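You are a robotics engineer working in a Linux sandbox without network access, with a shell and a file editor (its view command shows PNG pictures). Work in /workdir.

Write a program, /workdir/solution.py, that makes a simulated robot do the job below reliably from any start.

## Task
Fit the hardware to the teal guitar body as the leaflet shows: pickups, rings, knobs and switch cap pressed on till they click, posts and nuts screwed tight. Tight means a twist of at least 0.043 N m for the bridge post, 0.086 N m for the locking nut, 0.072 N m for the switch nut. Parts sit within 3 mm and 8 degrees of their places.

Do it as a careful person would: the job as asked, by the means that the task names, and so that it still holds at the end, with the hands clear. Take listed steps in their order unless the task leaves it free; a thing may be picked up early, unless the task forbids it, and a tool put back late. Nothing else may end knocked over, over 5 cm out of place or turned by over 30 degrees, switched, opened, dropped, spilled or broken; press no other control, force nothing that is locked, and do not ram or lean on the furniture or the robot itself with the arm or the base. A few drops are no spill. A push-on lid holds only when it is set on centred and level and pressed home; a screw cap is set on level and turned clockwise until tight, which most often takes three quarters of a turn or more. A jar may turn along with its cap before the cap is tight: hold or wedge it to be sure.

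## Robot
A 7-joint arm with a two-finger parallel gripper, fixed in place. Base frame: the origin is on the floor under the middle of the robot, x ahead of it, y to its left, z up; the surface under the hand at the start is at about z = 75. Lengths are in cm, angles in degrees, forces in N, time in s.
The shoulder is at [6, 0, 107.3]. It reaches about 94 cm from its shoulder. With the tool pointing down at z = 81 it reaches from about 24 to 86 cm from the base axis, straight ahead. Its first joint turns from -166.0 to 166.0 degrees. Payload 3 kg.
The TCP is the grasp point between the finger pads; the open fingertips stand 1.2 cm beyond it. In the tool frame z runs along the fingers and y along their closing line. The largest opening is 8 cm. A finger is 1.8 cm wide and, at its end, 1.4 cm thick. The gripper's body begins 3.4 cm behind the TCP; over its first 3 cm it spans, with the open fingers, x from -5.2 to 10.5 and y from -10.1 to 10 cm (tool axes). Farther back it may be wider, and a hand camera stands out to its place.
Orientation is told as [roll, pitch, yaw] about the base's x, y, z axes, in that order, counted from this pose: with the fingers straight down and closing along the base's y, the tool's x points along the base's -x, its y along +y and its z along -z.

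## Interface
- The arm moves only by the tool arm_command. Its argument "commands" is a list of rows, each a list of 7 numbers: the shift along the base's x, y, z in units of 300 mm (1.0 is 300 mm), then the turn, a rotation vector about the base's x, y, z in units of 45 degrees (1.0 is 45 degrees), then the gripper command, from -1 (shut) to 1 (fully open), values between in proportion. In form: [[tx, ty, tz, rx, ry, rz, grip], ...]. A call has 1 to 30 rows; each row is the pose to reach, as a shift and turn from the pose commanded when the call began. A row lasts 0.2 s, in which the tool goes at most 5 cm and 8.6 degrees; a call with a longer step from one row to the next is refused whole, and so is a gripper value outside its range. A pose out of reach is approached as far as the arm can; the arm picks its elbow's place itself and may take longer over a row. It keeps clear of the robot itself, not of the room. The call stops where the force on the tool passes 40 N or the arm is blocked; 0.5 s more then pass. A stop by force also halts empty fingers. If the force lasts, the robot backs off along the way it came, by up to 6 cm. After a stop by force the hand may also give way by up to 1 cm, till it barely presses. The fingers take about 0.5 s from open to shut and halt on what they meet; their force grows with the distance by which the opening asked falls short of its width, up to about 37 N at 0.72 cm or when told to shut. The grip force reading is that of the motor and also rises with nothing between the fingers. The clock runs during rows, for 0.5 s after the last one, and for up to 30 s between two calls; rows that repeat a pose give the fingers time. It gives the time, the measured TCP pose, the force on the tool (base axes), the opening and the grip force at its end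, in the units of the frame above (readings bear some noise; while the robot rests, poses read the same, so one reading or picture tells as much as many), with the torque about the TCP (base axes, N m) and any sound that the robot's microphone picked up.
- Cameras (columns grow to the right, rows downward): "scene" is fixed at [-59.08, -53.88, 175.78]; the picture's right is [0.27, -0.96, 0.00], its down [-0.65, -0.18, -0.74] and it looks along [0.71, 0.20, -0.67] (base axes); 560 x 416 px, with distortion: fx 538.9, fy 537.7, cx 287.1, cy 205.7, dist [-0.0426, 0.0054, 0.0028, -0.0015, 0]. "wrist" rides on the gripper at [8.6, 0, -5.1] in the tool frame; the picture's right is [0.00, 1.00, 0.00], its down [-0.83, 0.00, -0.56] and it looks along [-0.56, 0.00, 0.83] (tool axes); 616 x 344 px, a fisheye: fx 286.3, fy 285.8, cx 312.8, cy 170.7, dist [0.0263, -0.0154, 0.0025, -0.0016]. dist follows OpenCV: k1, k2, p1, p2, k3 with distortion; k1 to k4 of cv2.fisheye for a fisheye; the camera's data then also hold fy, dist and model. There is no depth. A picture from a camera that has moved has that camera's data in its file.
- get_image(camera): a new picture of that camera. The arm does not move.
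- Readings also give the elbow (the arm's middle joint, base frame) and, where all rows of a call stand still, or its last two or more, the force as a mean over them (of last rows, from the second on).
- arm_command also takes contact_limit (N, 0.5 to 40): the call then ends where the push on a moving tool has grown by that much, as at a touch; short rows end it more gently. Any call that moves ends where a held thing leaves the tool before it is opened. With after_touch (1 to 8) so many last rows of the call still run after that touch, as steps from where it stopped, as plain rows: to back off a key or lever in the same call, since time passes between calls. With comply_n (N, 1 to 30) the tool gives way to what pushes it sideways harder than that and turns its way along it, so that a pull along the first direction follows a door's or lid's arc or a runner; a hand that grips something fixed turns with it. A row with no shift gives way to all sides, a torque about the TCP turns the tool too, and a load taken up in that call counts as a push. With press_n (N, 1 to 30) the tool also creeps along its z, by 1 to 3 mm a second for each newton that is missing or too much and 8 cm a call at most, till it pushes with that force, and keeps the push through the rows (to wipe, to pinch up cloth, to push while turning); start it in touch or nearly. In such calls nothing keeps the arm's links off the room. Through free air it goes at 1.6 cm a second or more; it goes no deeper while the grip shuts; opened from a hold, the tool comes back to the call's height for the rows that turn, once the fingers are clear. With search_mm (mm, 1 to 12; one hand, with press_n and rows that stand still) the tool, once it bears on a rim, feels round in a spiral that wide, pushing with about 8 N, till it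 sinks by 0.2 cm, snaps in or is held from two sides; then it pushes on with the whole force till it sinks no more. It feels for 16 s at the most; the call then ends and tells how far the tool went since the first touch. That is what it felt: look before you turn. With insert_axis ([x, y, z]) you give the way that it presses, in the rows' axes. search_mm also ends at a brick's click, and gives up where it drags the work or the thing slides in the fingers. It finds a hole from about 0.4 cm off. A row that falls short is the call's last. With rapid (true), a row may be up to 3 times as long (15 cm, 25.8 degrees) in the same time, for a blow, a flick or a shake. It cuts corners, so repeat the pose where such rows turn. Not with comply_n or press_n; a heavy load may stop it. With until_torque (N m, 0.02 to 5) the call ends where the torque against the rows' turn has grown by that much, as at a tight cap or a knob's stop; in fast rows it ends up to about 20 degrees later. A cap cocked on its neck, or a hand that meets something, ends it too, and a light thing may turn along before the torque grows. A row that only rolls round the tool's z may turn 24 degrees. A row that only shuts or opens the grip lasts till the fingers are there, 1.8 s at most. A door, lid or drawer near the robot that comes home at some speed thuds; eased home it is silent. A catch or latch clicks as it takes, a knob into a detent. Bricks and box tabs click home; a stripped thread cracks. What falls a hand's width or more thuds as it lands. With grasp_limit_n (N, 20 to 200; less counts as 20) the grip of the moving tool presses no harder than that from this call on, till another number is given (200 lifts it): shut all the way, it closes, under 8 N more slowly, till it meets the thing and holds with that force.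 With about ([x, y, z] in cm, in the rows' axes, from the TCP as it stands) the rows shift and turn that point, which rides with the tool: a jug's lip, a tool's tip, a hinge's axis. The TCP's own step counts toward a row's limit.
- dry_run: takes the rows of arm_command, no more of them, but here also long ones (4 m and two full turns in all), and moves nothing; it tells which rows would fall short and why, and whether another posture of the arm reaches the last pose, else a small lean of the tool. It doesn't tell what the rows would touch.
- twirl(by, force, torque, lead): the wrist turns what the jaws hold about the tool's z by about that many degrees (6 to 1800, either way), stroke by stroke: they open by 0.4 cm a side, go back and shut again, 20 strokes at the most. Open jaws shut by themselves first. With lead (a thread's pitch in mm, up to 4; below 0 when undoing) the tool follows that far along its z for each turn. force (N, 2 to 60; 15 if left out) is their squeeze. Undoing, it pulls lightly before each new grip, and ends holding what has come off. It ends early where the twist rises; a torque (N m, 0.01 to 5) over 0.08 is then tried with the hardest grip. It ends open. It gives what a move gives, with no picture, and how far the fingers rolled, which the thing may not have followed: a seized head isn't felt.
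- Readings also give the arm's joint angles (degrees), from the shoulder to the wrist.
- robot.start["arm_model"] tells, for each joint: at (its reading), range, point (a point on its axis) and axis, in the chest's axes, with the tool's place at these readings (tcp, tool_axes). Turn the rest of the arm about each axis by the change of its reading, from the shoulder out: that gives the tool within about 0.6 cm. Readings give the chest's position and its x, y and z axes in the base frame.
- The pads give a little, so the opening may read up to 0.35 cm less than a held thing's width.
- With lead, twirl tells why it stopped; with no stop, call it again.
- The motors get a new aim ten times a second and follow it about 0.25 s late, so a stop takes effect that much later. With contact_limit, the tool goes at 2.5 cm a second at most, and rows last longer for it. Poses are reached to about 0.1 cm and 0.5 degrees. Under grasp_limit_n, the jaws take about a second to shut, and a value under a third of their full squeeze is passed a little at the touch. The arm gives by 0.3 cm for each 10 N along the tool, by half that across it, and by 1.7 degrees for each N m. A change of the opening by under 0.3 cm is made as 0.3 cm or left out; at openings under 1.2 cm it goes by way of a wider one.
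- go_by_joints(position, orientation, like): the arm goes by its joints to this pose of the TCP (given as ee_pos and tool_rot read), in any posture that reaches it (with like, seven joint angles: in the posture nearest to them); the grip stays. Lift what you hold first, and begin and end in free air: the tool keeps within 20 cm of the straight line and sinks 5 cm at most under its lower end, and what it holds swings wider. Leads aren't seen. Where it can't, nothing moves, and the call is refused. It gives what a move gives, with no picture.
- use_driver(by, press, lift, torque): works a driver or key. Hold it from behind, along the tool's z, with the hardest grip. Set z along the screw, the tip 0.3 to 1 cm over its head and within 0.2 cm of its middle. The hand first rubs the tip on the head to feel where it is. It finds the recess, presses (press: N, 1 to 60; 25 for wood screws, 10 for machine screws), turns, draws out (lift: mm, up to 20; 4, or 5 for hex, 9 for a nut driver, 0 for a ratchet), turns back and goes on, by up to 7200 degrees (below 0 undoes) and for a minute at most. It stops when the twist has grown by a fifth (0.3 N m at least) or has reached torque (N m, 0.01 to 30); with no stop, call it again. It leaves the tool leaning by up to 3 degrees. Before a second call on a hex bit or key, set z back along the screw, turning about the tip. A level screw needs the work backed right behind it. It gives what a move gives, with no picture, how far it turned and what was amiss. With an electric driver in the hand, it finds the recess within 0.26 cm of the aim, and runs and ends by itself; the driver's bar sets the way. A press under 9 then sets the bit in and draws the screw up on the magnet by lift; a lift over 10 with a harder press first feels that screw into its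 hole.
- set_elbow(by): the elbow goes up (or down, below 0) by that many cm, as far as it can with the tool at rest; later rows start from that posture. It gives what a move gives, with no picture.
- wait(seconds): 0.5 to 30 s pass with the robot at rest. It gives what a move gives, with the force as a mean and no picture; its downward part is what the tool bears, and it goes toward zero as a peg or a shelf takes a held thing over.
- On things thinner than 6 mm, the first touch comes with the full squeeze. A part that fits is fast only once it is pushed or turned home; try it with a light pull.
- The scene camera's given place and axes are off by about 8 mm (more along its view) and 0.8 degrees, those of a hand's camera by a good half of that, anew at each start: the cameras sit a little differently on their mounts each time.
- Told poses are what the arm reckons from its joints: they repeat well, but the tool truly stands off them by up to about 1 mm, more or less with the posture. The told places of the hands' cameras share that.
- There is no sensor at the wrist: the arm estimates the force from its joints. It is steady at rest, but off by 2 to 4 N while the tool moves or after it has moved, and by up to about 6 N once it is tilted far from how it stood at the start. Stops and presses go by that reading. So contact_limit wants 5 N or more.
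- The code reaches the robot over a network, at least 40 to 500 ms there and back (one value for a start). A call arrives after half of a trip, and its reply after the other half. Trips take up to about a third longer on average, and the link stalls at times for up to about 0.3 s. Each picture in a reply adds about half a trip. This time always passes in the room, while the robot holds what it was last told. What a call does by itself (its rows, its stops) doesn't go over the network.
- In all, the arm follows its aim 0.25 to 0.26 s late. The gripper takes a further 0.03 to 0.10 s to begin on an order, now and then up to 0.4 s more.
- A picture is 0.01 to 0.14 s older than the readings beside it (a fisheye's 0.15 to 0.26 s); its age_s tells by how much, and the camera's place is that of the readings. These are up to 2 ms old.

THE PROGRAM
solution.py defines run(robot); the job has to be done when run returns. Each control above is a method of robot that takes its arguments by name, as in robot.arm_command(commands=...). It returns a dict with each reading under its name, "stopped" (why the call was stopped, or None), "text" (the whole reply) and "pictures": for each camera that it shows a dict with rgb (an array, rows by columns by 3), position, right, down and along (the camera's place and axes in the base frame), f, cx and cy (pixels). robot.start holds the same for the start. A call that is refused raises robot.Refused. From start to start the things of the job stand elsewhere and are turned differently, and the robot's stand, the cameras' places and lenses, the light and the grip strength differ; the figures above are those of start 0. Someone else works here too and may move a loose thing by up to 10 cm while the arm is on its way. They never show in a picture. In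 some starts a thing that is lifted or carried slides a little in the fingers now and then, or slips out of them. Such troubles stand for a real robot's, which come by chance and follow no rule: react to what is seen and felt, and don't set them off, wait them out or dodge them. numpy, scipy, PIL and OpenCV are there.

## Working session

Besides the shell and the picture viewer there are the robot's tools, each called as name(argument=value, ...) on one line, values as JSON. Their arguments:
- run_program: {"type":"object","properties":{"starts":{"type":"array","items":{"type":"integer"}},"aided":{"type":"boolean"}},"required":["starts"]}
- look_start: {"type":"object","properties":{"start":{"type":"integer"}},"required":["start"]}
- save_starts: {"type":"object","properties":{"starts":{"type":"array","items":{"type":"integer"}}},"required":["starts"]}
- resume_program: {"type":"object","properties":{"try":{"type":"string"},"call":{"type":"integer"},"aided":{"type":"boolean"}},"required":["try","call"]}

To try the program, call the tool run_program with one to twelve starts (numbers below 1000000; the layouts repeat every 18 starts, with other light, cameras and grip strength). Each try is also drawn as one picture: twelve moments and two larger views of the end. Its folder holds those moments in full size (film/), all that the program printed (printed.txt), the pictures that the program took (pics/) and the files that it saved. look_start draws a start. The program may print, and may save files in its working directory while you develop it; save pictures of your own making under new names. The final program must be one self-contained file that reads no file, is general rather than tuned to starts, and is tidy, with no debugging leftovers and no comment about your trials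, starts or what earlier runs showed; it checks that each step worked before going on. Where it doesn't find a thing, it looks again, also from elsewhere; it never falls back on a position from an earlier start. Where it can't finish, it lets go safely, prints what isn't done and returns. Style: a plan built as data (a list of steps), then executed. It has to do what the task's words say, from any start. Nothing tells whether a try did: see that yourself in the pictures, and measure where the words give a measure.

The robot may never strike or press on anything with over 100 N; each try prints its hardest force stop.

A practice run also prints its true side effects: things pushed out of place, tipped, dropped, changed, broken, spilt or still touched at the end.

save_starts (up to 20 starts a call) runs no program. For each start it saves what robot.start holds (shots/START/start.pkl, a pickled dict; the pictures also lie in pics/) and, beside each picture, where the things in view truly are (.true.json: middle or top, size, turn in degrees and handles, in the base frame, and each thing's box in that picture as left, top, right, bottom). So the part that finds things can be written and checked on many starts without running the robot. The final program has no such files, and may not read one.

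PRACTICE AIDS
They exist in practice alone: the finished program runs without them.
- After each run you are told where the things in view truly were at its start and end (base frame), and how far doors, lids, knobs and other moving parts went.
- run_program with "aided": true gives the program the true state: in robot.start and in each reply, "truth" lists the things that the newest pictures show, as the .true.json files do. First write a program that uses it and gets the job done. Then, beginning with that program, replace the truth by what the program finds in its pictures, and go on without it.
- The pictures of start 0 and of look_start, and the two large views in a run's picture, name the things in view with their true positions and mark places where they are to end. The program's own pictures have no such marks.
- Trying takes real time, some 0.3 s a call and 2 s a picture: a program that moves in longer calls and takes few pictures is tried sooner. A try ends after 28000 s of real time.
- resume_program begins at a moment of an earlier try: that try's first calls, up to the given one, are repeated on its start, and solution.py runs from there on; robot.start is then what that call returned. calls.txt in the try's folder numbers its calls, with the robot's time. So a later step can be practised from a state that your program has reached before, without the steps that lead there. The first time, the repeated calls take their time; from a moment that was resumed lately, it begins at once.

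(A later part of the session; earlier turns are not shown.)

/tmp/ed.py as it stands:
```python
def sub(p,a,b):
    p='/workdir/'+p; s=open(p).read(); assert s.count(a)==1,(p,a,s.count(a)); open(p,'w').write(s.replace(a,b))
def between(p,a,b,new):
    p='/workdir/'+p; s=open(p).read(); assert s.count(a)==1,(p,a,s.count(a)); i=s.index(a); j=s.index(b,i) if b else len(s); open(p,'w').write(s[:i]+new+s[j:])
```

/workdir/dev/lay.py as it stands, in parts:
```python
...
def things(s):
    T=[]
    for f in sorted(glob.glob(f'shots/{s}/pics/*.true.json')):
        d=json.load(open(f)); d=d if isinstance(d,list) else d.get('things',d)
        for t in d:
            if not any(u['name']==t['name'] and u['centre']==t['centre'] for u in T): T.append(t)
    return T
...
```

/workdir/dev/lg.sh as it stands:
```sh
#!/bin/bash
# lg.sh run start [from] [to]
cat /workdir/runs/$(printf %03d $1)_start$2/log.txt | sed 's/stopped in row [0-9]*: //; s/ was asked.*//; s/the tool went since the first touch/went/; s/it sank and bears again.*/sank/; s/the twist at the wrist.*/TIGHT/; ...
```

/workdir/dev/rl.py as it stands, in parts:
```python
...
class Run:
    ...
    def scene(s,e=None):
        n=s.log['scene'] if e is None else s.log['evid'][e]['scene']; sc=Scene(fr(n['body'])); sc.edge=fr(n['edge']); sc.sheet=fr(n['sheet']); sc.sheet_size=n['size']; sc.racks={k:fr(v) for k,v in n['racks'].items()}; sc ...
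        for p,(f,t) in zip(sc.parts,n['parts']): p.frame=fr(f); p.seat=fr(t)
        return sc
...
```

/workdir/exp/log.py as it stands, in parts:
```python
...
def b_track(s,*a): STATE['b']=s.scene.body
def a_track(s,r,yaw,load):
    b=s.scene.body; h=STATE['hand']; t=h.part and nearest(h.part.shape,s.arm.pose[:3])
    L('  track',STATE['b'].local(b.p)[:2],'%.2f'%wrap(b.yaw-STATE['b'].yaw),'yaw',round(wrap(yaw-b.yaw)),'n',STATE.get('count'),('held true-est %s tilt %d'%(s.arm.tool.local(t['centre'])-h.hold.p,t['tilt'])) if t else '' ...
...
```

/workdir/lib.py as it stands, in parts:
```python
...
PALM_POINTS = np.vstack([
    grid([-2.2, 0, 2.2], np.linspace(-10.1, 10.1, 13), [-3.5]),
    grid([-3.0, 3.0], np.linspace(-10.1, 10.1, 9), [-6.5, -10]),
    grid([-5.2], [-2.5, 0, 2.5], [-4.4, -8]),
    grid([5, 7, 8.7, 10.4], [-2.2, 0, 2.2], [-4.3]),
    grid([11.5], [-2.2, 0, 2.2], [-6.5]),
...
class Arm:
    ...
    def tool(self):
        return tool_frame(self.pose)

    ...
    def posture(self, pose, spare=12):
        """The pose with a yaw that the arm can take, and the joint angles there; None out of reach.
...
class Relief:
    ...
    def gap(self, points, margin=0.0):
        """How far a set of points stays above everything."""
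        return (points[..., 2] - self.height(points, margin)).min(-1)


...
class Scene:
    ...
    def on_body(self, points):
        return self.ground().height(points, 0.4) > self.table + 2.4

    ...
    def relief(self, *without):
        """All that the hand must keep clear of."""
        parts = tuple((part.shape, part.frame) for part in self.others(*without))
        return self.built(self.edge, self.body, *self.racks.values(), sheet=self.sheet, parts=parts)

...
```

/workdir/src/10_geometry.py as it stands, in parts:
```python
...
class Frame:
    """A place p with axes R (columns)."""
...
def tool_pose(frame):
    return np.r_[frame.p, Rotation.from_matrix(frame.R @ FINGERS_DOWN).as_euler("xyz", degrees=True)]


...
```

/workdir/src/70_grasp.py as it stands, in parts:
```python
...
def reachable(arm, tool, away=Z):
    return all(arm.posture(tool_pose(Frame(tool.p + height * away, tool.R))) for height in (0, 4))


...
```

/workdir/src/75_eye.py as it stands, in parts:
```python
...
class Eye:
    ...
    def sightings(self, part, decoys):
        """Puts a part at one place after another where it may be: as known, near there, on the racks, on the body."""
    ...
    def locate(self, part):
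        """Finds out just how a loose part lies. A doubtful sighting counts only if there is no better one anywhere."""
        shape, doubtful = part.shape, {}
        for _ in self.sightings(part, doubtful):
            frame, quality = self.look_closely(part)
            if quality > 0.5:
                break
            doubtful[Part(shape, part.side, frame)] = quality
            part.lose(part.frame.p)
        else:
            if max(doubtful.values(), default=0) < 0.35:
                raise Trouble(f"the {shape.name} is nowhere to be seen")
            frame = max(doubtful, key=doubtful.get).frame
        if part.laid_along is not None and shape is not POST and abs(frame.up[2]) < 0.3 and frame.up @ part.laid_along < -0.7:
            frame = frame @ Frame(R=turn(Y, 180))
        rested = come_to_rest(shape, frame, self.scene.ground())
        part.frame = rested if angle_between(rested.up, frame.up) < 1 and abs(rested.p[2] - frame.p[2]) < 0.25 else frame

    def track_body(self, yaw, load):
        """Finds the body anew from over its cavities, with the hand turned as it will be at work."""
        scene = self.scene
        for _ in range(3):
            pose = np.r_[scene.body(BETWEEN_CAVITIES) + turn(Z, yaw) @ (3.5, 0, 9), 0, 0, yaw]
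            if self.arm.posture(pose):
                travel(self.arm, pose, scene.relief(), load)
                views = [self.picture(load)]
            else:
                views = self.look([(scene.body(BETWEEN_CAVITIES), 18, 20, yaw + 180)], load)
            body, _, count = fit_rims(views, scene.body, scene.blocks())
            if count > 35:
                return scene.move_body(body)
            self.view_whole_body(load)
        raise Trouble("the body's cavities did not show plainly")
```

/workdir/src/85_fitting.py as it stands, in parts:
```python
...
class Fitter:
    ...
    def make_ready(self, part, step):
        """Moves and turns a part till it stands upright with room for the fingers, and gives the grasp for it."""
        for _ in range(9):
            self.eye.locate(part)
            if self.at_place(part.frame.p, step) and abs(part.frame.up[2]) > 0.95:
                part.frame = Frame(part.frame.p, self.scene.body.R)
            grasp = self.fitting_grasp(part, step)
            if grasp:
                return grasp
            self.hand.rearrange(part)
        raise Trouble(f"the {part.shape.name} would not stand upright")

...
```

```bash
cd /workdir; cat src/60_scene.py src/55_bench.py
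```

```text
# ---------------------------------------------------------------- what is known of the table

class Part:
    """A part and its frame, which is None while it is held or lost.

    A fitted part has a seat: its frame on the body. laid_along is where its top pointed when the hand set it down.
    """

    def __init__(self, shape, side, frame=None):
        self.shape, self.side, self.frame = shape, side, frame
        self.seat = self.last_seen = self.laid_along = None

    @property
    def points(self):
        return self.frame(self.shape.points)

    def lose(self, near):
        self.frame, self.last_seen, self.laid_along = None, near, None


def at_height(points, z):
    return np.c_[points[:, :2], np.full(len(points), z)]


def circle(x, y, radius, z):
    angles = np.arange(12) * np.pi / 6
    return at_height(np.c_[x + radius * np.cos(angles), y + radius * np.sin(angles)], z)


def rectangle(size, x, y, z):
    return at_height(CORNERS * size[:2] + (x, y), z)


BUSHINGS = [(-3.8, -3.7), (-3.8, 3.7)]
STUDS = [(-8.6, -4.1), (-8.6, 4.1)]
POTS = [(-5.0, 9.8), (-10.2, 10.4), (-14.8, 7.6)]
SWITCH = (15.0, -8.4)
BODY_PINS = [(*place, radius, height) for places, radius, height in (
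    (BUSHINGS, 0.6, 0.55), (STUDS, 0.7, 0.33), (STUDS, 0.3, 2.2), (POTS, 0.65, 0.2), (POTS, 0.3, 1.15),
    ([SWITCH], 0.6, 0.85), ([SWITCH], 0.2, 2.3)) for place in places]
BODY_HOLLOWS = [rectangle(CAVITY, x, 0, -1.0) for x in (BRIDGE_CAVITY, NECK_CAVITY)] + [rectangle((5.3, 5.7), 17.35, 0, -1.6)]
TAIL, NECK = -1, 1
RACK_PINS = {TAIL: [(4.7, -9.2, 0.5, 0.9), (4.7, -4.6, 0.5, 0.9)], NECK: [(4.5, 8.55, 0.5, 1.6), (-5.1, 8.55, 0.2, 1.0)]}
PEDESTAL = (4.5, 8.55, 1.1, 1.0)
TABLE = np.array([108.0, 48.0])
STOCK = ([(shape, TAIL) for shape in (KNOB, KNOB, KNOB, TAILPIECE, BRIDGE, LOCKING_NUT, LOCKING_NUT, POST, POST)] +
         [(shape, NECK) for shape in (CAP, BLACK_PICKUP, CHROME_PICKUP, RING, RING, PLATE, SWITCH_NUT)])


class Scene:
    def __init__(self, body):
        self.body, self.racks, self.tint = body, {}, np.ones(3)
        self.parts = [Part(shape, side) for shape, side in STOCK]
        self.guess_bench()

    def guess_bench(self):
        """Until the leaflet is found, a wider and nearer one stands in for it."""
        self.edge = self.body @ Frame((0, 19.5, -BODY_THICKNESS))
        self.sheet = self.body @ Frame((2, -16, -BODY_THICKNESS), turn(Z, 180) @ turn(X, 90 - LEAFLET_LEAN))
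        self.sheet_size = LEAFLET + (16, 0)

    @property
    def table(self):
        return self.body.p[2] - BODY_THICKNESS

    def move_body(self, body):
        self.body = body
        for part in self.parts:
            if part.seat:
                part.frame = body @ part.seat

    def others(self, *parts):
        return [part for part in self.parts if part.frame and part not in parts]

    def blocks(self):
        """What stands at each cavity."""
        return {x: [CAVITY] + [(*part.shape.size[:2], part.seat.p[2] + part.shape.size[2] / 2) for part in self.parts
                               if part.seat and part.seat.p[0] == x] for x in (BRIDGE_CAVITY, NECK_CAVITY)}

    def slabs(self):
        """The outlines of the tops that things can lie on, lowest first, each with the height that it stands on."""
        slabs = [(rack(rectangle(RACK, 0, 0, 0)), self.table) for rack in self.racks.values()]
        slabs += [(rack(circle(*PEDESTAL)), rack.p[2]) for side, rack in self.racks.items() if side == NECK]
        return slabs + [(self.body(at_height(BODY_OUTLINE, 0)), self.table)]

    def pins(self):
        pins = [(rack(circle(*pin)), rack.p[2]) for side, rack in self.racks.items() for pin in RACK_PINS[side]]
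        return pins + [(self.body(circle(*pin)), self.body.p[2]) for pin in BODY_PINS]

    def stand(self):
        """The corners of the lower part of the leaflet and of what props it."""
        sheet = self.sheet(rectangle((self.sheet_size[0] + 1.6, 10.6), 0, 5, 0.3))
        return np.vstack([sheet, at_height(self.sheet(rectangle(self.sheet_size + 1.6, 0, 15.5, 0)), self.table)])

    def on_table(self, points, margin):
        return (np.abs(self.edge.local(points)[..., :2] + (0, TABLE[1] / 2)) < TABLE / 2 - margin).all(-1)

    def on_body(self, points):
        return self.ground().height(points, 0.4) > self.table + 2.4

    def ground(self):
        """The table, the racks and the body."""
        return self.built(self.edge, self.body, *self.racks.values())

    def relief(self, *without):
        """All that the hand must keep clear of."""
        parts = tuple((part.shape, part.frame) for part in self.others(*without))
        return self.built(self.edge, self.body, *self.racks.values(), sheet=self.sheet, parts=parts)

    @functools.lru_cache(3)
    def built(self, *frames, sheet=None, parts=()):
        """The frames tell one state of the scene from another."""
        relief = Relief(self.edge, self.table)
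        for outline, _ in self.slabs():
            relief.add_prism(outline)
        for outline in BODY_HOLLOWS:
            relief.add_hollow(self.body(outline))
        if sheet:
            for outline, _ in self.pins():
                relief.add_prism(outline)
            for y in np.arange(0, self.sheet_size[1], 0.5):
                relief.add_prism(sheet(rectangle((self.sheet_size[0] + 0.6, 1.4), 0, y + 0.5, 0)))
            relief.add_prism(self.edge(rectangle((150, 30), 0, -TABLE[1] - 17.5, 100)))
        for shape, frame in parts:
            relief.add_points(frame(shape.points))
        return relief


# ---------------------------------------------------------------- the racks, the leaflet and the table's edge

RACK = np.array([16.4, 28.0])
RACK_HEIGHT = 1.1
LEAFLET = np.array([42.0, 30.0])
LEAFLET_LEAN = 30.0
CORNERS = np.array([(-1, -1), (1, -1), (1, 1), (-1, 1)]) / 2


def from_above(view, frame, xs, ys):
    """The picture laid out on a level plane: its colours, and where they are known."""
    points = frame(np.stack(np.broadcast_arrays(xs[None], ys[:, None], 0), -1))
    pixels = view.project(points)
    steep = unit(view.frame.p - points)[..., 2] > 0.45
    return sample(view.rgb, pixels).astype(np.float32), sample(view.usable, pixels) * steep > 0.99


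def find_lines(views, frame, reach, lines, strength, cell):
    """The frame near this one in which the pictures show these edges best, and how plainly they do.

    An edge is (the axis that it crosses, its middle, its length). strength(before, after) rates a step of colour.
    """
    xs, ys = (np.arange(-half, half, cell) for half in np.add(reach[:2], 3) + np.abs([
        middle + side * length / 2 * np.eye(2)[1 - axis] for axis, middle, length in lines for side in (1, -1)]).max(0))
    layers = [from_above(view, frame, xs, ys) for view in views]
    layers = [np.dstack([np.log(rgb + 10), known]).astype(np.float32) for rgb, known in layers]
    centre = np.array([len(xs), len(ys)]) / 2
    shifts = [np.arange(-half, half + 0.01, cell) for half in reach[:2]]

    def best_shift(yaw):
        warp = cv2.getRotationMatrix2D(centre, yaw, 1)
        turned = [cv2.warpAffine(layer, warp, (len(xs), len(ys))) for layer in layers]
        total = 0
        for axis in {line[0] for line in lines}:
            rated = 0
            for layer in turned:
                smooth = cv2.blur(layer, (1, 17) if axis == 0 else (17, 1))
                before, after = (np.roll(smooth, step, 1 - axis) for step in (1, -1))
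                rated += strength(before[..., :3], after[..., :3]) * (before[..., 3] * after[..., 3] > 0.99)
            for _, middle, length in (line for line in lines if line[0] == axis):
                summed = cv2.blur(rated, (1, int(length / cell))[::1 - 2 * axis]) * length
                places = np.stack(np.meshgrid(*shifts), -1) + middle - (xs[0], ys[0])
                total += sample(summed, places / cell)
        row, column = np.unravel_index(total.argmax(), total.shape)
        found = frame @ level_frame(0, 0, 0, yaw) @ Frame((shifts[0][column], shifts[1][row], 0))
        return total.max() / sum(line[2] for line in lines), yaw, found

    _, yaw, _ = max(best_shift(yaw) for yaw in np.arange(-reach[2], reach[2] + 0.1))
    plainness, _, found = max(best_shift(yaw + change) for change in np.arange(-0.6, 0.7, 0.3))
    return found, plainness


def colour_step(before, after):
    return np.minimum(np.linalg.norm(after - before, axis=-1) / 0.25, 1)


def end_of_wood(before, after):
    warmth = np.array([before[..., 0] - before[..., 2], after[..., 0] - after[..., 2]])
    return np.minimum(np.abs(warmth[0] - warmth[1]) / 0.35, 1) * (warmth.min(0) > -0.2)


def find_rack(views, body, side):
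    """The top of the rack at the tail (side -1) or at the neck (side 1)."""
    lines = [(axis, sign * RACK / 2 * np.eye(2)[axis], RACK[1 - axis]) for axis in (0, 1) for sign in (1, -1)]
    near = body @ Frame((33.5 * side, -1, RACK_HEIGHT - BODY_THICKNESS))
    return find_lines(views, near, (9, 9, 16), lines, colour_step, 0.12)


def find_table_edge(views, body):
    near = body @ Frame((0, 20, -BODY_THICKNESS))
    return find_lines(views, near, (0, 6, 6), [(1, (0, 0), 96)], end_of_wood, 0.25)


def find_leaflet(views, body):
    """The middle of the leaflet's lower edge, with y up the sheet."""
    near = body @ Frame((2, -17, -BODY_THICKNESS))
    foot, plainness = find_lines(views, near, (0, 4, 6), [(1, (0, 0), 44)], end_of_wood, 0.25)
    sheet = foot @ Frame(R=turn(Z, 180) @ turn(X, 90 - LEAFLET_LEAN))
    sides = [(0, (side * LEAFLET[0] / 2, 4), 7) for side in (1, -1)]
    return find_lines(views, sheet, (9, 0, 0), sides, end_of_wood, 0.25)[0], plainness
```

```bash
cd /workdir; grep -n "reachable(" src/*.py | cut -c1-140; for s in 42 47 48 49 50 51 52 53 62 63; do echo "== $s"; dev/lg.sh 27 $s | grep -B4 "trouble\|passed its" | grep -v "touch True\|settle\|calibr\|width" | head -24; done
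```

```text
src/70_grasp.py:35:def reachable(arm, tool, away=Z):
src/70_grasp.py:119:    return itertools.islice((entry for entry in found if reachable(arm, entry[1].tool, entry[1].away)), 12)
src/70_grasp.py:133:            if relief.gap(tool(hand_points(shape.size[0], slack)), margin) > min(tips, 0.1) - 0.1 and reachable(arm, too
src/70_grasp.py:188:        if relief.gap(tool(hand), 0.4) > -0.05 and relief.gap(tool(PALM_POINTS), 1.4) > 0.1 and reachable(arm, tool):
src/70_grasp.py:278:            if all(relief.gap(tool(fingers), 0.2) > least_gap for tool in tools) and all(reachable(arm, tool) for tool i
== 42
 714 FIT locking nut (-8.6, 4.1) call 196 cpu 68
 730 close e6 locking nut at [-25.6 -13.7 -2.5] r69 tilt 0 TRUE tilt 0 err [-0.2 -0.1 -0.1] q 0.70
 730 grasp pitch 0 roll 0 w 1.6 open 3.0 part in tool [0. 0. 0.9]
 747 ## trouble: the locking nut was not between the fingers as expected
== 47
== 48
== 49
== 50
 836 track [0.03 0.1 ] -0.17 yaw -90 n 88 held true-est [-0.01 0.03 -0.04] tilt 0
 842 gauge dz -0.06
 852 #285 contact_limit=5 [-8.54 4.07 3.56] F [ 2. 1. -0.] w 1.48 the force on the tool passed its limit at [100 24 -87 166 63 27 -45]
--
 1850 FIT knob (-10.2, 10.4) call 677 cpu 101
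 1864 close e26 knob at [-29.6 3.8 -2.3] r38 tilt 0 TRUE tilt 0 err [-0. -0.1 0.1] q 0.94
 1864 grasp pitch 12 roll 0 w 2.5 open 3.9 part in tool [0.03 0. 1.04]
 1878 ## trouble: the knob was not between the fingers as expected
--
 2052 #797 press_n=6,comply_n=2,insert_axis=[0, 0, -1] [-14.81 7.56 2.86] F [2. 0. 5.] w 2.35 
 2055 #798 press_n=5,search_mm=3,insert_axis=[0, 0, -1] [-14.76 7.52 2.04] F [2. 0. 3.] w 2.35 went: [0.02, 0.02, -0.8] sank
 2057 entered h 0.45 off [ 0.04 -0.06]
 2059 #801 contact_limit=22 [-14.7 7.6 1.93] F [-2. 3. 2.] w 2.35 heard: snap the force on the tool passed its limit at [ 88 31 -82 168 78 31 -65]
== 51
 994 set down at [-34.7 -6. -1.4] r52 pitch 52 tilt 100
 1000 #319 [-27.64 -12.79 10.48] F [1. 2. 0.] w 0.0 heard: thud the held thing left the tool; the commanded pose is now the 
 1000 ## trouble: the held thing left the tool; the commanded pose is now the measured one
--
 1192 close e20 locking nut at [-36.3 -8.2 -2.5] r55 tilt 0 TRUE tilt 90 err [-0.2 -0. -0.1] q 0.57
 1192 grasp pitch 0 roll 0 w 1.6 open 3.0 part in tool [0. 0. 0.9]
 1208 ## trouble: the locking nut was not between the fingers as expected
--
 1232 close e22 locking nut at [-36.4 -8.1 -2.3] r55 tilt 90 TRUE tilt 90 err [-0.1 -0.1 0. ] q 0.89
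 1232 grasp pitch 52 roll -0 w 1.6 open 2.3 part in tool [-0.09 -0. 1.15]
 1245 #447 contact_limit=6 [-35.67 -8.47 -1.05] F [-2. 2. 6.] w 2.27 TOUCH
 1247 #448 contact_limit=6 [-35.62 -8.51 -1.06] F [-1. 3. 4.] w 2.27 TOUCH
 1248 ## trouble: the fingers met something on their way to the locking nut
== 52
 630 set down at [-32. 5.9 -1.4] r45 pitch -8 tilt 2
 633 #217 [-35.17 -2.98 3.44] F [-2. -0. 1.] w 0.0 the held thing left the tool; the commanded pose is now the 
 633 ## trouble: the held thing left the tool; the commanded pose is now the measured one
--
 1661 track [0.02 0.01] -0.05 yaw -90 n 85 held true-est [ 0.03 -0.08 0.01] tilt 3
 1681 entered h 0.17 off [-0.12 -0.04]
 1682 #580 [14.95 -8.38 1.21] F [-1. -2. 4.] w 3.89 the force on the tool passed its limit at [ 35 34 -9 113 10 33 20]
 1682 ## trouble: the force on the tool passed its limit at 40 N 
== 53
== 62
 560 track [ 0.05 -0.07] -0.04 yaw -90 n 79 held true-est [-0.18 0.06 0.09] tilt 1
 566 gauge dz 0.02
 576 #211 contact_limit=5 [-8.7 -4.11 3.8 ] F [-1. 1. -1.] w 1.49 the force on the tool passed its limit at [ 50 20 -59 150 41 26 -45]
== 63
 754 grasp pitch 0 roll 0 w 1.6 open 3.0 part in tool [0. 0. 0.9]
 775 #275 [-24.21 -1.07 3.53] F [2. 5. 0.] w 0.0 the held thing left the tool; the commanded pose is now the 
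 775 ## trouble: the held thing left the tool; the commanded pose is now the measured one
--
 1520 grasp pitch 0 roll 0 w 4.6 open 6.0 part in tool [0. 0. 1.1]
 1544 #518 [ 6.05 -3.44 8.88] F [ 0. -1. 0.] w 0.0 the held thing left the tool; the commanded pose is now the 
 1544 ## trouble: the held thing left the tool; the commanded pose is now the measured one
--
 2315 grasp pitch 0 roll 0 w 2.5 open 3.9 part in tool [0. 0. 0.85]
 2338 #824 [-22.47 -2.28 4.67] F [ 0. -1. 0.] w 0.0 the held thing left the tool; the commanded pose is now the 
 2338 ## trouble: the held thing left the tool; the commanded pose is now the measured one
--
 2661 #981 press_n=6,comply_n=2,insert_axis=[0, 0, -1] [-14.77 7.55 2.94] F [-1. 1. 4.] w 2.35 
 2666 #982 press_n=5,search_mm=3,insert_axis=[0, 0, -1] [-14.66 7.58 2.06] F [-1. 1. 4.] w 2.35 went: [-0.04, 0.11, -0.87] sank
 2668 entered h 0.45 off [ 0.14 -0.01]
 2670 #985 contact_limit=22 [-14.6 7.65 1.94] F [-4. 3. 2.] w 2.35 heard: snap the force on the tool passed its limit at [ 66 19 -67 160 57 21 -54]
```

```bash
cd /workdir; dev/lg.sh 27 42 714 800; echo; dev/lg.sh 27 50 1850 1930; echo; dev/lg.sh 27 52 1640 1760; echo; dev/lg.sh 27 51 1000 1330 | grep -v "touch True\|settle"
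```

```text
 714 ## fitted: locking nut
 714 FIT locking nut (-8.6, 4.1) call 196 cpu 68
 730 close e6 locking nut at [-25.6 -13.7 -2.5] r69 tilt 0 TRUE tilt 0 err [-0.2 -0.1 -0.1] q 0.70
 730 grasp pitch 0 roll 0 w 1.6 open 3.0 part in tool [0. 0. 0.9]
 744 settle [ 0.01 0.02 -0.07] [ 0.02 0.03 -0.05] 3
 747 ## trouble: the locking nut was not between the fingers as expected
 750 FIT locking nut (-8.6, 4.1) call 217 cpu 69
 767 close e7 locking nut at [-20.4 -16.7 -3.1] r71 tilt 127 TRUE tilt 0 err [ 1. 10.8 -0.6] q -0.03
 786 stock e8 [-26. -14. -2.] 6 views; sought [('locking nut', True)] missing []
 800 close e9 locking nut at [-27.3 -8.3 -2.5] r65 tilt 0 TRUE tilt 0 err [-0.1 -0.1 -0.1] q 0.79
 800 grasp pitch 0 roll 0 w 1.6 open 2.3 part in tool [0. 0. 0.9]

 1850 ## fitted: knob
 1850 FIT knob (-10.2, 10.4) call 677 cpu 101
 1864 close e26 knob at [-29.6 3.8 -2.3] r38 tilt 0 TRUE tilt 0 err [-0. -0.1 0.1] q 0.94
 1864 grasp pitch 12 roll 0 w 2.5 open 3.9 part in tool [0.03 0. 1.04]
 1874 settle [-0.04 -0.03 -0.07] [-0.04 -0.03 -0.07] 0
 1878 ## trouble: the knob was not between the fingers as expected
 1880 FIT knob (-10.2, 10.4) call 695 cpu 102
 1891 close e27 knob at [-36.5 3.6 -1.5] r42 tilt 99 TRUE tilt 0 err [ 4.8 -0. 0.9] q 0.00
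 1910 stock e28 [-30. 4. -2.] 6 views; sought [('knob', True)] missing []
 1923 close e29 knob at [-36.7 8.5 -2.3] r39 tilt 0 TRUE tilt 43 err [-12.6 -11.2 0.6] q 0.94
 1923 grasp pitch 12 roll 0 w 2.5 open 3.9 part in tool [0.03 0. 1.04]

 1640 close e23 switch plate at [37.4 8.5 -1.9] r62 tilt 0 TRUE tilt 0 err [-0. 0.1 0.1] q 0.92
 1640 grasp pitch 0 roll 0 w 3.4 open 4.8 part in tool [0. 0. 0.95]
 1654 settle [ 0.03 -0.06 0.01] [-0.06 -0.02 0.01] 3
 1655 width 3.22
 1661 track [0.02 0.01] -0.05 yaw -90 n 85 held true-est [ 0.03 -0.08 0.01] tilt 3
 1668 settle [-0.05 0.03 -0.02] [-0.03 0.03 -0.02] 2
 1681 touch True tips 0.01 foot 0.17
 1681 entered h 0.17 off [-0.12 -0.04]
 1682 #580 [14.95 -8.38 1.21] F [-1. -2. 4.] w 3.89 the force on the tool passed its limit at [ 35 34 -9 113 10 33 20]
 1682 ## trouble: the force on the tool passed its limit at 40 N 
 1686 FIT switch plate (15.0, -8.4) call 582 cpu 100
 1698 close e24 switch plate at [15. -8.4 0.2] r61 tilt 0 TRUE tilt 0 err [-0.1 0.1 0.1] q 0.86
 1698 grasp pitch 0 roll 0 w 3.4 open 4.8 part in tool [0. 0. 0.95]
 1707 #592 contact_limit=6 [15. -8.46 1.21] F [-2. -0. 2.] w 4.78 TOUCH
 1712 settle [-0.03 -0.03 -0.15] [-0.03 -0. -0.14] 3
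 1715 touch True tips 0.02 
 1718 width 3.18
 1723 track [0.01 0.03] 0.21 yaw -90 n 84 held true-est [0.04 0. 0.03] tilt 1
 1729 settle [-0.05 -0.08 0.04] [ 0.01 -0.05 0.02] 3
 1740 touch True tips 0.81 foot 0.77
 1741 #613 press_n=6,comply_n=2,insert_axis=[0, 0, -1] [15.12 -8.37 2. ] F [-3. -1. 5.] w 3.18 
 1745 #614 press_n=5,search_mm=3,insert_axis=[0, 0, -1] [14.91 -8.45 1.22] F [-2. -1. 5.] w 3.18 went: [0.09, -0.18, -0.79] sank
 1748 touch True tips 0.02 foot -0.03
 1748 entered h -0.01 off [-0.08 -0.15]
 1758 touch True tips 0.18 
 1760 ## fitted: switch plate
 1760 FIT switch nut (15.0, -8.4) call 622 cpu 101

 1000 #319 [-27.64 -12.79 10.48] F [1. 2. 0.] w 0.0 heard: thud the held thing left the tool; the commanded pose is now the 
 1000 ## trouble: the held thing left the tool; the commanded pose is now the measured one
 1005 FIT locking nut (-8.6, 4.1) call 323 cpu 83
 1022 stock e14 [-27. -13. 9.] 6 views; sought [('locking nut', True)] missing []
 1060 close e16 locking nut at [-24.9 -15.3 -3.6] r58 tilt 180 TRUE tilt 180 err [-0.1 -0.1 -0. ] q 1.14
 1060 grasp pitch 0 roll 0 w 1.6 open 3.0 part in tool [-0. -0. 0.87]
 1082 width 1.51
 1085 set down at [-34.9 -10.4 -1.6] r56 pitch 0 tilt 180
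 1123 close e18 locking nut at [-35. -10.4 -2.5] r56 tilt 180 TRUE tilt 180 err [-0.1 -0. 0. ] q 1.07
 1123 grasp pitch 52 roll 0 w 1.6 open 3.0 part in tool [-0.4 -0. 1.07]
 1145 width 1.48
 1148 set down at [-36.7 -8. -1.5] r55 pitch -28 tilt 100
 1192 close e20 locking nut at [-36.3 -8.2 -2.5] r55 tilt 0 TRUE tilt 90 err [-0.2 -0. -0.1] q 0.57
 1192 grasp pitch 0 roll 0 w 1.6 open 3.0 part in tool [0. 0. 0.9]
 1208 ## trouble: the locking nut was not between the fingers as expected
 1211 FIT locking nut (-8.6, 4.1) call 431 cpu 98
 1232 close e22 locking nut at [-36.4 -8.1 -2.3] r55 tilt 90 TRUE tilt 90 err [-0.1 -0.1 0. ] q 0.89
 1232 grasp pitch 52 roll -0 w 1.6 open 2.3 part in tool [-0.09 -0. 1.15]
 1245 #447 contact_limit=6 [-35.67 -8.47 -1.05] F [-2. 2. 6.] w 2.27 TOUCH
 1247 #448 contact_limit=6 [-35.62 -8.51 -1.06] F [-1. 3. 4.] w 2.27 TOUCH
 1248 ## trouble: the fingers met something on their way to the locking nut
 1251 FIT locking nut (-8.6, 4.1) call 451 cpu 100
 1274 close e24 locking nut at [-36.4 -8.1 -2.3] r55 tilt 90 TRUE tilt 90 err [-0.1 -0.1 0. ] q 0.89
 1274 grasp pitch 52 roll -0 w 1.6 open 3.0 part in tool [-0.09 0. 1.15]
 1296 width 1.48
 1298 set down at [-38.5 -9.1 -1.4] r57 pitch -28 tilt 11
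```

```bash
cd /tmp; cat > e1.py <<'E'
from ed import *
sub('src/70_grasp.py','''def reachable(arm, tool, away=Z):
    return all(arm.posture(tool_pose(Frame(tool.p + height * away, tool.R))) for height in (0, 4))
''','''def reachable(arm, relief, tool, away=Z):
    """Whether the arm can take this frame, and come down to it from where the hand is well clear of things."""
    palm = tool(PALM_POINTS)
    rise = max(1.5 - relief.gap(np.vstack([palm, palm + 4 * away]), 1.6), 0)
    return all(arm.posture(tool_pose(Frame(tool.p + shift, tool.R))) for shift in (0, 4 * away, rise * Z)[:2 + (rise > 4)])
''')
sub('src/70_grasp.py','reachable(arm, entry[1].tool','reachable(arm, relief, entry[1].tool')
import re
p='/workdir/src/70_grasp.py'; s=open(p).read(); s=s.replace('reachable(arm, tool)','reachable(arm, relief, tool)'); open(p,'w').write(s)
sub('src/85_fitting.py','''                part.frame = Frame(part.frame.p, self.scene.body.R)
''','''                home = self.scene.body.p[2] + step.home + step.shape.size[2] / 2
                part.frame = Frame(np.r_[part.frame.p[:2], max(part.frame.p[2], home)], self.scene.body.R)
''')
sub('src/75_eye.py','''        for _ in self.sightings(part, doubtful):
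            frame''','''        for _ in self.sightings(part, doubtful):
            if self.scene.on_body(part.frame.p):
                self.track_body(self.scene.body.yaw - 90)
            frame''')
sub('src/75_eye.py','def track_body(self, yaw, load):','def track_body(self, yaw, load=None):')
E
python3 e1.py; cd /workdir; sed -i 's/def a_track(s,r,yaw,load):/def a_track(s,r,yaw,load=None):/' exp/log.py; grep -n "reachable(" src/*.py | cut -c1-170; cat src/10_geometry.py src/20_camera.py src/50_body.py
```

```text
src/70_grasp.py:35:def reachable(arm, relief, tool, away=Z):
src/70_grasp.py:122:    return itertools.islice((entry for entry in found if reachable(arm, relief, entry[1].tool, entry[1].away)), 12)
src/70_grasp.py:136:            if relief.gap(tool(hand_points(shape.size[0], slack)), margin) > min(tips, 0.1) - 0.1 and reachable(arm, relief, tool):
src/70_grasp.py:191:        if relief.gap(tool(hand), 0.4) > -0.05 and relief.gap(tool(PALM_POINTS), 1.4) > 0.1 and reachable(arm, relief, tool):
src/70_grasp.py:281:            if all(relief.gap(tool(fingers), 0.2) > least_gap for tool in tools) and all(reachable(arm, relief, tool) for tool in tools):
"""Fits the hardware to the teal guitar body, in the order of the leaflet.

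Lengths are in cm, angles in degrees, forces in N. A pose of the tool is [x, y, z, roll, pitch, yaw].
The body's frame has its origin on the top face, x toward the neck and y toward the knobs.
"""
import copy
import functools
import itertools
from typing import NamedTuple

import cv2
import numpy as np
from scipy.optimize import least_squares
from scipy.spatial.transform import Rotation

X, Y, Z = np.eye(3)
FINGERS_DOWN = np.diag([-1.0, 1.0, -1.0])


class Trouble(Exception):
    """A step did not go as it should."""


# ---------------------------------------------------------------- geometry

def unit(v):
    return v / (np.linalg.norm(v, axis=-1, keepdims=True) + 1e-12)


def turn(axis, degrees):
    return Rotation.from_rotvec(unit(np.asarray(axis, float)) * degrees, degrees=True).as_matrix()


def angle_between(a, b):
    return np.degrees(np.arccos(np.clip(unit(a) @ unit(b), -1, 1)))


def turned_up(direction):
    """A turn that brings this direction of a part to the top."""
    return turn(np.cross(direction, Z) if np.hypot(*direction[:2]) > 1e-6 else Y, angle_between(direction, Z))


def heading(v):
    return np.degrees(np.arctan2(v[1], v[0]))


def wrap(degrees, period=360):
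    return (degrees + period / 2) % period - period / 2


def grid(*axes):
    return np.array(list(itertools.product(*axes)), float)


def disc_of_spots(centre, radius, step):
    """Level spots round a centre, the nearest first."""
    offsets = grid(*[np.arange(-radius, radius + step / 2, step)] * 2, [0])
    distances = np.linalg.norm(offsets, axis=1)
    return centre + offsets[np.argsort(distances)[:(distances <= radius).sum()]]


class Frame:
    """A place p with axes R (columns)."""

    def __init__(self, p=(0, 0, 0), R=np.eye(3)):
        self.p, self.R = np.array(p, float), np.array(R, float)

    def __call__(self, points):
        return np.asarray(points, float) @ self.R.T + self.p

    def __matmul__(self, other):
        return Frame(self(other.p), self.R @ other.R)

    def local(self, points):
        return (np.asarray(points, float) - self.p) @ self.R

    @property
    def inverse(self):
        return Frame(-self.p @ self.R, self.R.T)

    @property
    def up(self):
        return self.R[:, 2]

    @property
    def yaw(self):
        return heading(self.R[:, 0])


def level_frame(x, y, z, yaw):
    return Frame((x, y, z), turn(Z, yaw))


def tool_frame(pose):
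    return Frame(pose[:3], Rotation.from_euler("xyz", pose[3:], degrees=True).as_matrix() @ FINGERS_DOWN)


def tool_pose(frame):
    return np.r_[frame.p, Rotation.from_matrix(frame.R @ FINGERS_DOWN).as_euler("xyz", degrees=True)]


def shifted(pose, shift):
    return pose + np.r_[shift, 0, 0, 0]


# ---------------------------------------------------------------- cameras

class View:
    """A picture with its camera. The frame's axes are the picture's right, down and along."""

    def __init__(self, data):
        u, _, v = np.linalg.svd(np.array([data["right"], data["down"], data["along"]], float).T)
        self.frame = Frame(data["position"], u @ v)
        self.focal = np.array([data["f"], data.get("fy", data["f"])])
        self.centre = np.array([data["cx"], data["cy"]])
        self.dist = np.array(data.get("dist", np.zeros(5)), float)
        self.fisheye = data.get("model") == "fisheye"
        self.rgb = data["rgb"]
        self.usable = np.ones(self.rgb.shape[:2], np.float32)

    def moved(self, frame):
        view = copy.copy(self)
        view.frame = frame
        return view

    def corrected(self, mount_error):
        return self.moved(self.frame @ mount_error)

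    def project(self, points):
        q, k = self.frame.local(points), self.dist
        if self.fisheye:
            r = np.hypot(q[..., 0], q[..., 1]) + 1e-12
            t = np.minimum(np.arctan2(r, q[..., 2]), 1.6)
            s = t * t
            scale = t * (1 + s * (k[0] + s * (k[1] + s * (k[2] + s * k[3])))) / r
            return q[..., :2] * scale[..., None] * self.focal + self.centre
        x, y = q[..., 0] / q[..., 2], q[..., 1] / q[..., 2]
        s = x * x + y * y
        gain = 1 + s * (k[0] + s * (k[1] + s * k[4]))
        bent = [x * gain + 2 * k[2] * x * y + k[3] * (s + 2 * x * x),
                y * gain + 2 * k[3] * x * y + k[2] * (s + 2 * y * y)]
        return np.stack(bent, -1) * self.focal + self.centre


def sample(image, pixels):
    """The image's values at these pixels, zero outside it."""
    flat = np.asarray(pixels, np.float32).reshape(-1, 2)
    padded = np.pad(flat, ((0, -len(flat) % 1024), (0, 0))).reshape(-1, 1024, 2)
    values = cv2.remap(image, padded, None, cv2.INTER_LINEAR)
    return values.reshape(-1, *image.shape[2:])[:len(flat)].reshape(*pixels.shape[:-1], *image.shape[2:])


def unblocked(view, tool, opening, load=None):
    """The part of a picture of the hand's camera that shows neither the fingers, their load nor the lens's dark rim."""
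    height, width = view.usable.shape
    columns, rows = np.meshgrid(np.arange(width), np.arange(height))
    mask = (np.hypot(columns - view.centre[0], rows - view.centre[1]) < 1.03 * view.focal[0]).astype(np.float32)
    for side in (1, -1):
        for low, high, thick in ((-1.0, 1.2, 1.6), (-3.6, -0.8, 3.0)):
            corners = tool(grid((-1.2, 1.2), side * (opening / 2 + np.array([-0.2, thick])), (low, high)))
            cv2.fillConvexPoly(mask, cv2.convexHull(view.project(corners).astype(np.int32)), 0)
    if load is not None:
        corners = tool(load[::5, None] + grid(*[(-0.3, 0.3)] * 3)).reshape(-1, 3)
        cv2.fillConvexPoly(mask, cv2.convexHull(view.project(corners).astype(np.int32)), 0)
    return mask


# ---------------------------------------------------------------- the body, and the hand's camera checked against it

TABLE_ABOUT = 75.0
BODY_THICKNESS = 4.2
BODY_OUTLINE = np.array([
    (-18.6, -9.6), (-19.4, -7.5), (-19.4, -4.8), (-18.8, -3.0), (-17.8, -1.3), (-17.6, 0.2), (-17.8, 2.2), (-19.0, 4.2),
    (-19.2, 7.2), (-18.7, 8.7), (-17.4, 10.6), (-14.5, 13.2), (-12.4, 14.1), (-10.3, 14.5), (-5.3, 14.0), (-2.8, 13.2),
    (4.6, 9.7), (6.8, 9.5), (8.2, 9.7), (11.6, 10.9), (14.2, 11.2), (17.7, 11.0), (18.8, 10.4), (18.8, 9.7), (17.3, 7.5),
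    (16.8, 6.2), (16.8, 5.0), (17.7, 3.1), (20.0, 3.0), (20.1, -3.0), (21.7, -6.5), (21.8, -8.0), (21.4, -9.4),
    (18.7, -11.6), (16.2, -12.4), (13.5, -12.4), (10.4, -11.6), (6.8, -9.9), (4.8, -9.8), (2.6, -10.4), (-2.4, -13.1),
    (-4.4, -13.8), (-7.2, -14.3), (-10.6, -14.4), (-13.4, -13.9), (-15.7, -12.9), (-17.0, -11.8)])
BRIDGE_CAVITY, NECK_CAVITY = 1.0, 10.8
CAVITY = (4.09, 7.3, 0.0)
BETWEEN_CAVITIES = ((BRIDGE_CAVITY + NECK_CAVITY) / 2, 0, 0)


def tealness(rgb):
    rgb = rgb.astype(np.float32)
    return (rgb[..., 1] + rgb[..., 2] - 2 * rgb[..., 0]) / (rgb.sum(-1) + 13)


def body_template(yaw, cell):
    """Positive where the body's top is teal, negative in its cavities and round it."""
    size = int(54 / cell) | 1
    corners = np.array([(-1, -1), (1, -1), (1, 1), (-1, 1)]) / 2
    holes = [corners * CAVITY[:2] + (x, 0) for x in (BRIDGE_CAVITY, NECK_CAVITY)] + [corners * (5, 5.7) + (17.1, 0)]
    image = np.zeros((size, size), np.float32)
    shapes = [(BODY_OUTLINE * 1.15, -0.7), (BODY_OUTLINE, 1)] + [(hole, -2) for hole in holes]
    for outline, value in shapes:
        cv2.fillPoly(image, [np.rint(outline @ turn(Z, yaw)[:2, :2].T / cell + size // 2).astype(np.int32)], value)
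    return image / np.maximum(image, 0).sum()


def find_body(views, near=None):
    """The body's frame to about a centimetre, and the share of its top that shows there."""
    z = TABLE_ABOUT + BODY_THICKNESS
    if near is None:
        cell, xs, ys, yaws = 1.0, np.arange(-30, 125), np.arange(-110, 110), np.arange(0, 360, 5)
    else:
        cell, yaws = 0.25, near.yaw + np.arange(-8, 8.1)
        xs, ys = (np.arange(-33, 33, cell) + middle for middle in near.p[:2])
    points = np.stack(np.broadcast_arrays(xs[None], ys[:, None], z), -1)
    teal = np.max([sample((tealness(view.rgb) > 0.2) * view.usable, view.project(points)) for view in views], 0)
    best = (-1, None)
    for yaw in yaws:
        template = body_template(yaw, cell)
        _, share, _, (column, row) = cv2.minMaxLoc(cv2.matchTemplate(teal, template, cv2.TM_CCORR))
        if share > best[0]:
            best = share, level_frame(*points[row + len(template) // 2, column + len(template) // 2], yaw)
    return best[1], best[0]


def rim_points(view, body, blocks):
    """Points where the teal ends round the cavities, with their outward normals.

    blocks holds for each cavity's x the boxes (width, length, height) that stand there.
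    """
    spots = np.array([(side, t) for side in (-1, 1) for t in np.linspace(-0.83, 0.83, 14)] +
                     [(t, side) for side in (-1, 1) for t in np.linspace(-0.7, 0.7, 8)])
    outward = np.c_[np.trunc(spots), np.zeros(len(spots))]
    eye = body.local(view.frame.p)
    points = []
    for x, boxes in blocks.items():
        edges = np.array([np.c_[spots * (w / 2, l / 2) + (x, 0), np.full(len(spots), z)]
                          for w, l, h in boxes for z in (0, h)])
        on_top = eye + (edges - eye) * eye[2] / (eye[2] - edges[..., 2:])
        points.append(edges[(on_top * outward).sum(-1).argmax(0), np.arange(len(spots))])
    return np.vstack(points), np.tile(outward, (len(blocks), 1))


def teal_edges(view, points, outward, reach):
    """Where the picture turns teal, within reach pixels of these points: which are found, their pixels, normals."""
    pixels = view.project(points)
    along = unit(view.project(points + 0.05 * np.cross(outward, Z)) - pixels)
    normal = along[:, ::-1] * [-1, 1]
    normal *= np.sign(((view.project(points + 0.05 * outward) - pixels) * normal).sum(1, keepdims=True))
    offsets = np.arange(-reach - 3, reach + 3.1, 0.5)
    across = pixels[:, None] + normal[:, None] * offsets[:, None]
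    image = view.rgb.astype(np.float32)
    colours = np.mean([sample(image, across + along[:, None] * k) for k in range(-2, 3)], 0)
    teal = tealness(colours)
    rise = teal[:, 8:] - teal[:, :-8]
    found = (rise.max(1) > 0.2) & (sample(view.usable, across).min(1) > 0.99)
    index, rows = rise.argmax(1) + 4, np.arange(len(points))[:, None]
    for _ in range(2):
        found &= (index >= 6) & (index < len(offsets) - 6)
        index = np.clip(index, 6, len(offsets) - 7)
        window = colours[rows, index[:, None] + np.arange(-6, 7)]
        inner, step = window[:, :2].mean(1), window[:, -2:].mean(1) - window[:, :2].mean(1)
        share = np.einsum("nkc,nc->nk", window[:, 2:-2] - inner[:, None], step) / ((step ** 2).sum(1)[:, None] + 1)
        edge = offsets[index] + (4.5 - share.sum(1)) / 2
        index = np.rint((edge - offsets[0]) * 2).astype(int)
    return found, pixels + normal * edge[:, None], normal


PLACE, PLACE_AND_MOUNT, ALL_UNKNOWNS = 3, 9, 10


def fit_rims(views, body, blocks, free=PLACE):
    """Fits the body's place to the rims and, as far as they are free, the error of the camera's mount and the height.

    Gives the body's frame, the mount's error and how many rim points agree; none, unless some at the rims' ends do.
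    Parts that stand in the cavities have some play, so their rims agree less closely.
    """
    state = np.r_[body.p[:2], body.yaw, np.zeros(6), body.p[2]]
    play = 1.5 * any(len(boxes) > 1 for boxes in blocks.values())

    def unpack(values):
        x, y, yaw, *mount, z = np.r_[values, state[free:]]
        return level_frame(x, y, z, yaw), Frame(mount[:3], Rotation.from_rotvec(mount[3:], True).as_matrix())

    def errors(values):
        frame, mount_error = unpack(values)
        return np.concatenate([((view.corrected(mount_error).project(frame(points)) - pixels) * normals).sum(1)
                               for view, (points, pixels, normals) in zip(views, matches)])

    for reach in (14, 12, 8, 4, 3, 3):
        frame, mount_error = unpack(state[:free])
        matches, at_ends = [], []
        for view in views:
            camera = view.corrected(mount_error)
            seen = find_body([camera], frame)[0] if free == ALL_UNKNOWNS and reach == 14 else frame
            points, outward = rim_points(camera, seen, blocks)
            found, pixels, normals = teal_edges(camera, seen(points), outward @ seen.R.T, reach)
            matches.append((points[found], pixels[found], normals[found]))
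            at_ends.extend(outward[found, 1] != 0)
        if len(at_ends) < 20:
            return body, Frame(), 0
        state[:free] = least_squares(errors, state[:free], loss="cauchy", f_scale=reach / 8 + play).x
    agreeing = np.abs(errors(state[:free])) < 0.6 + play
    return *unpack(state[:free]), agreeing.sum() * (agreeing[at_ends].sum() > 4)
```

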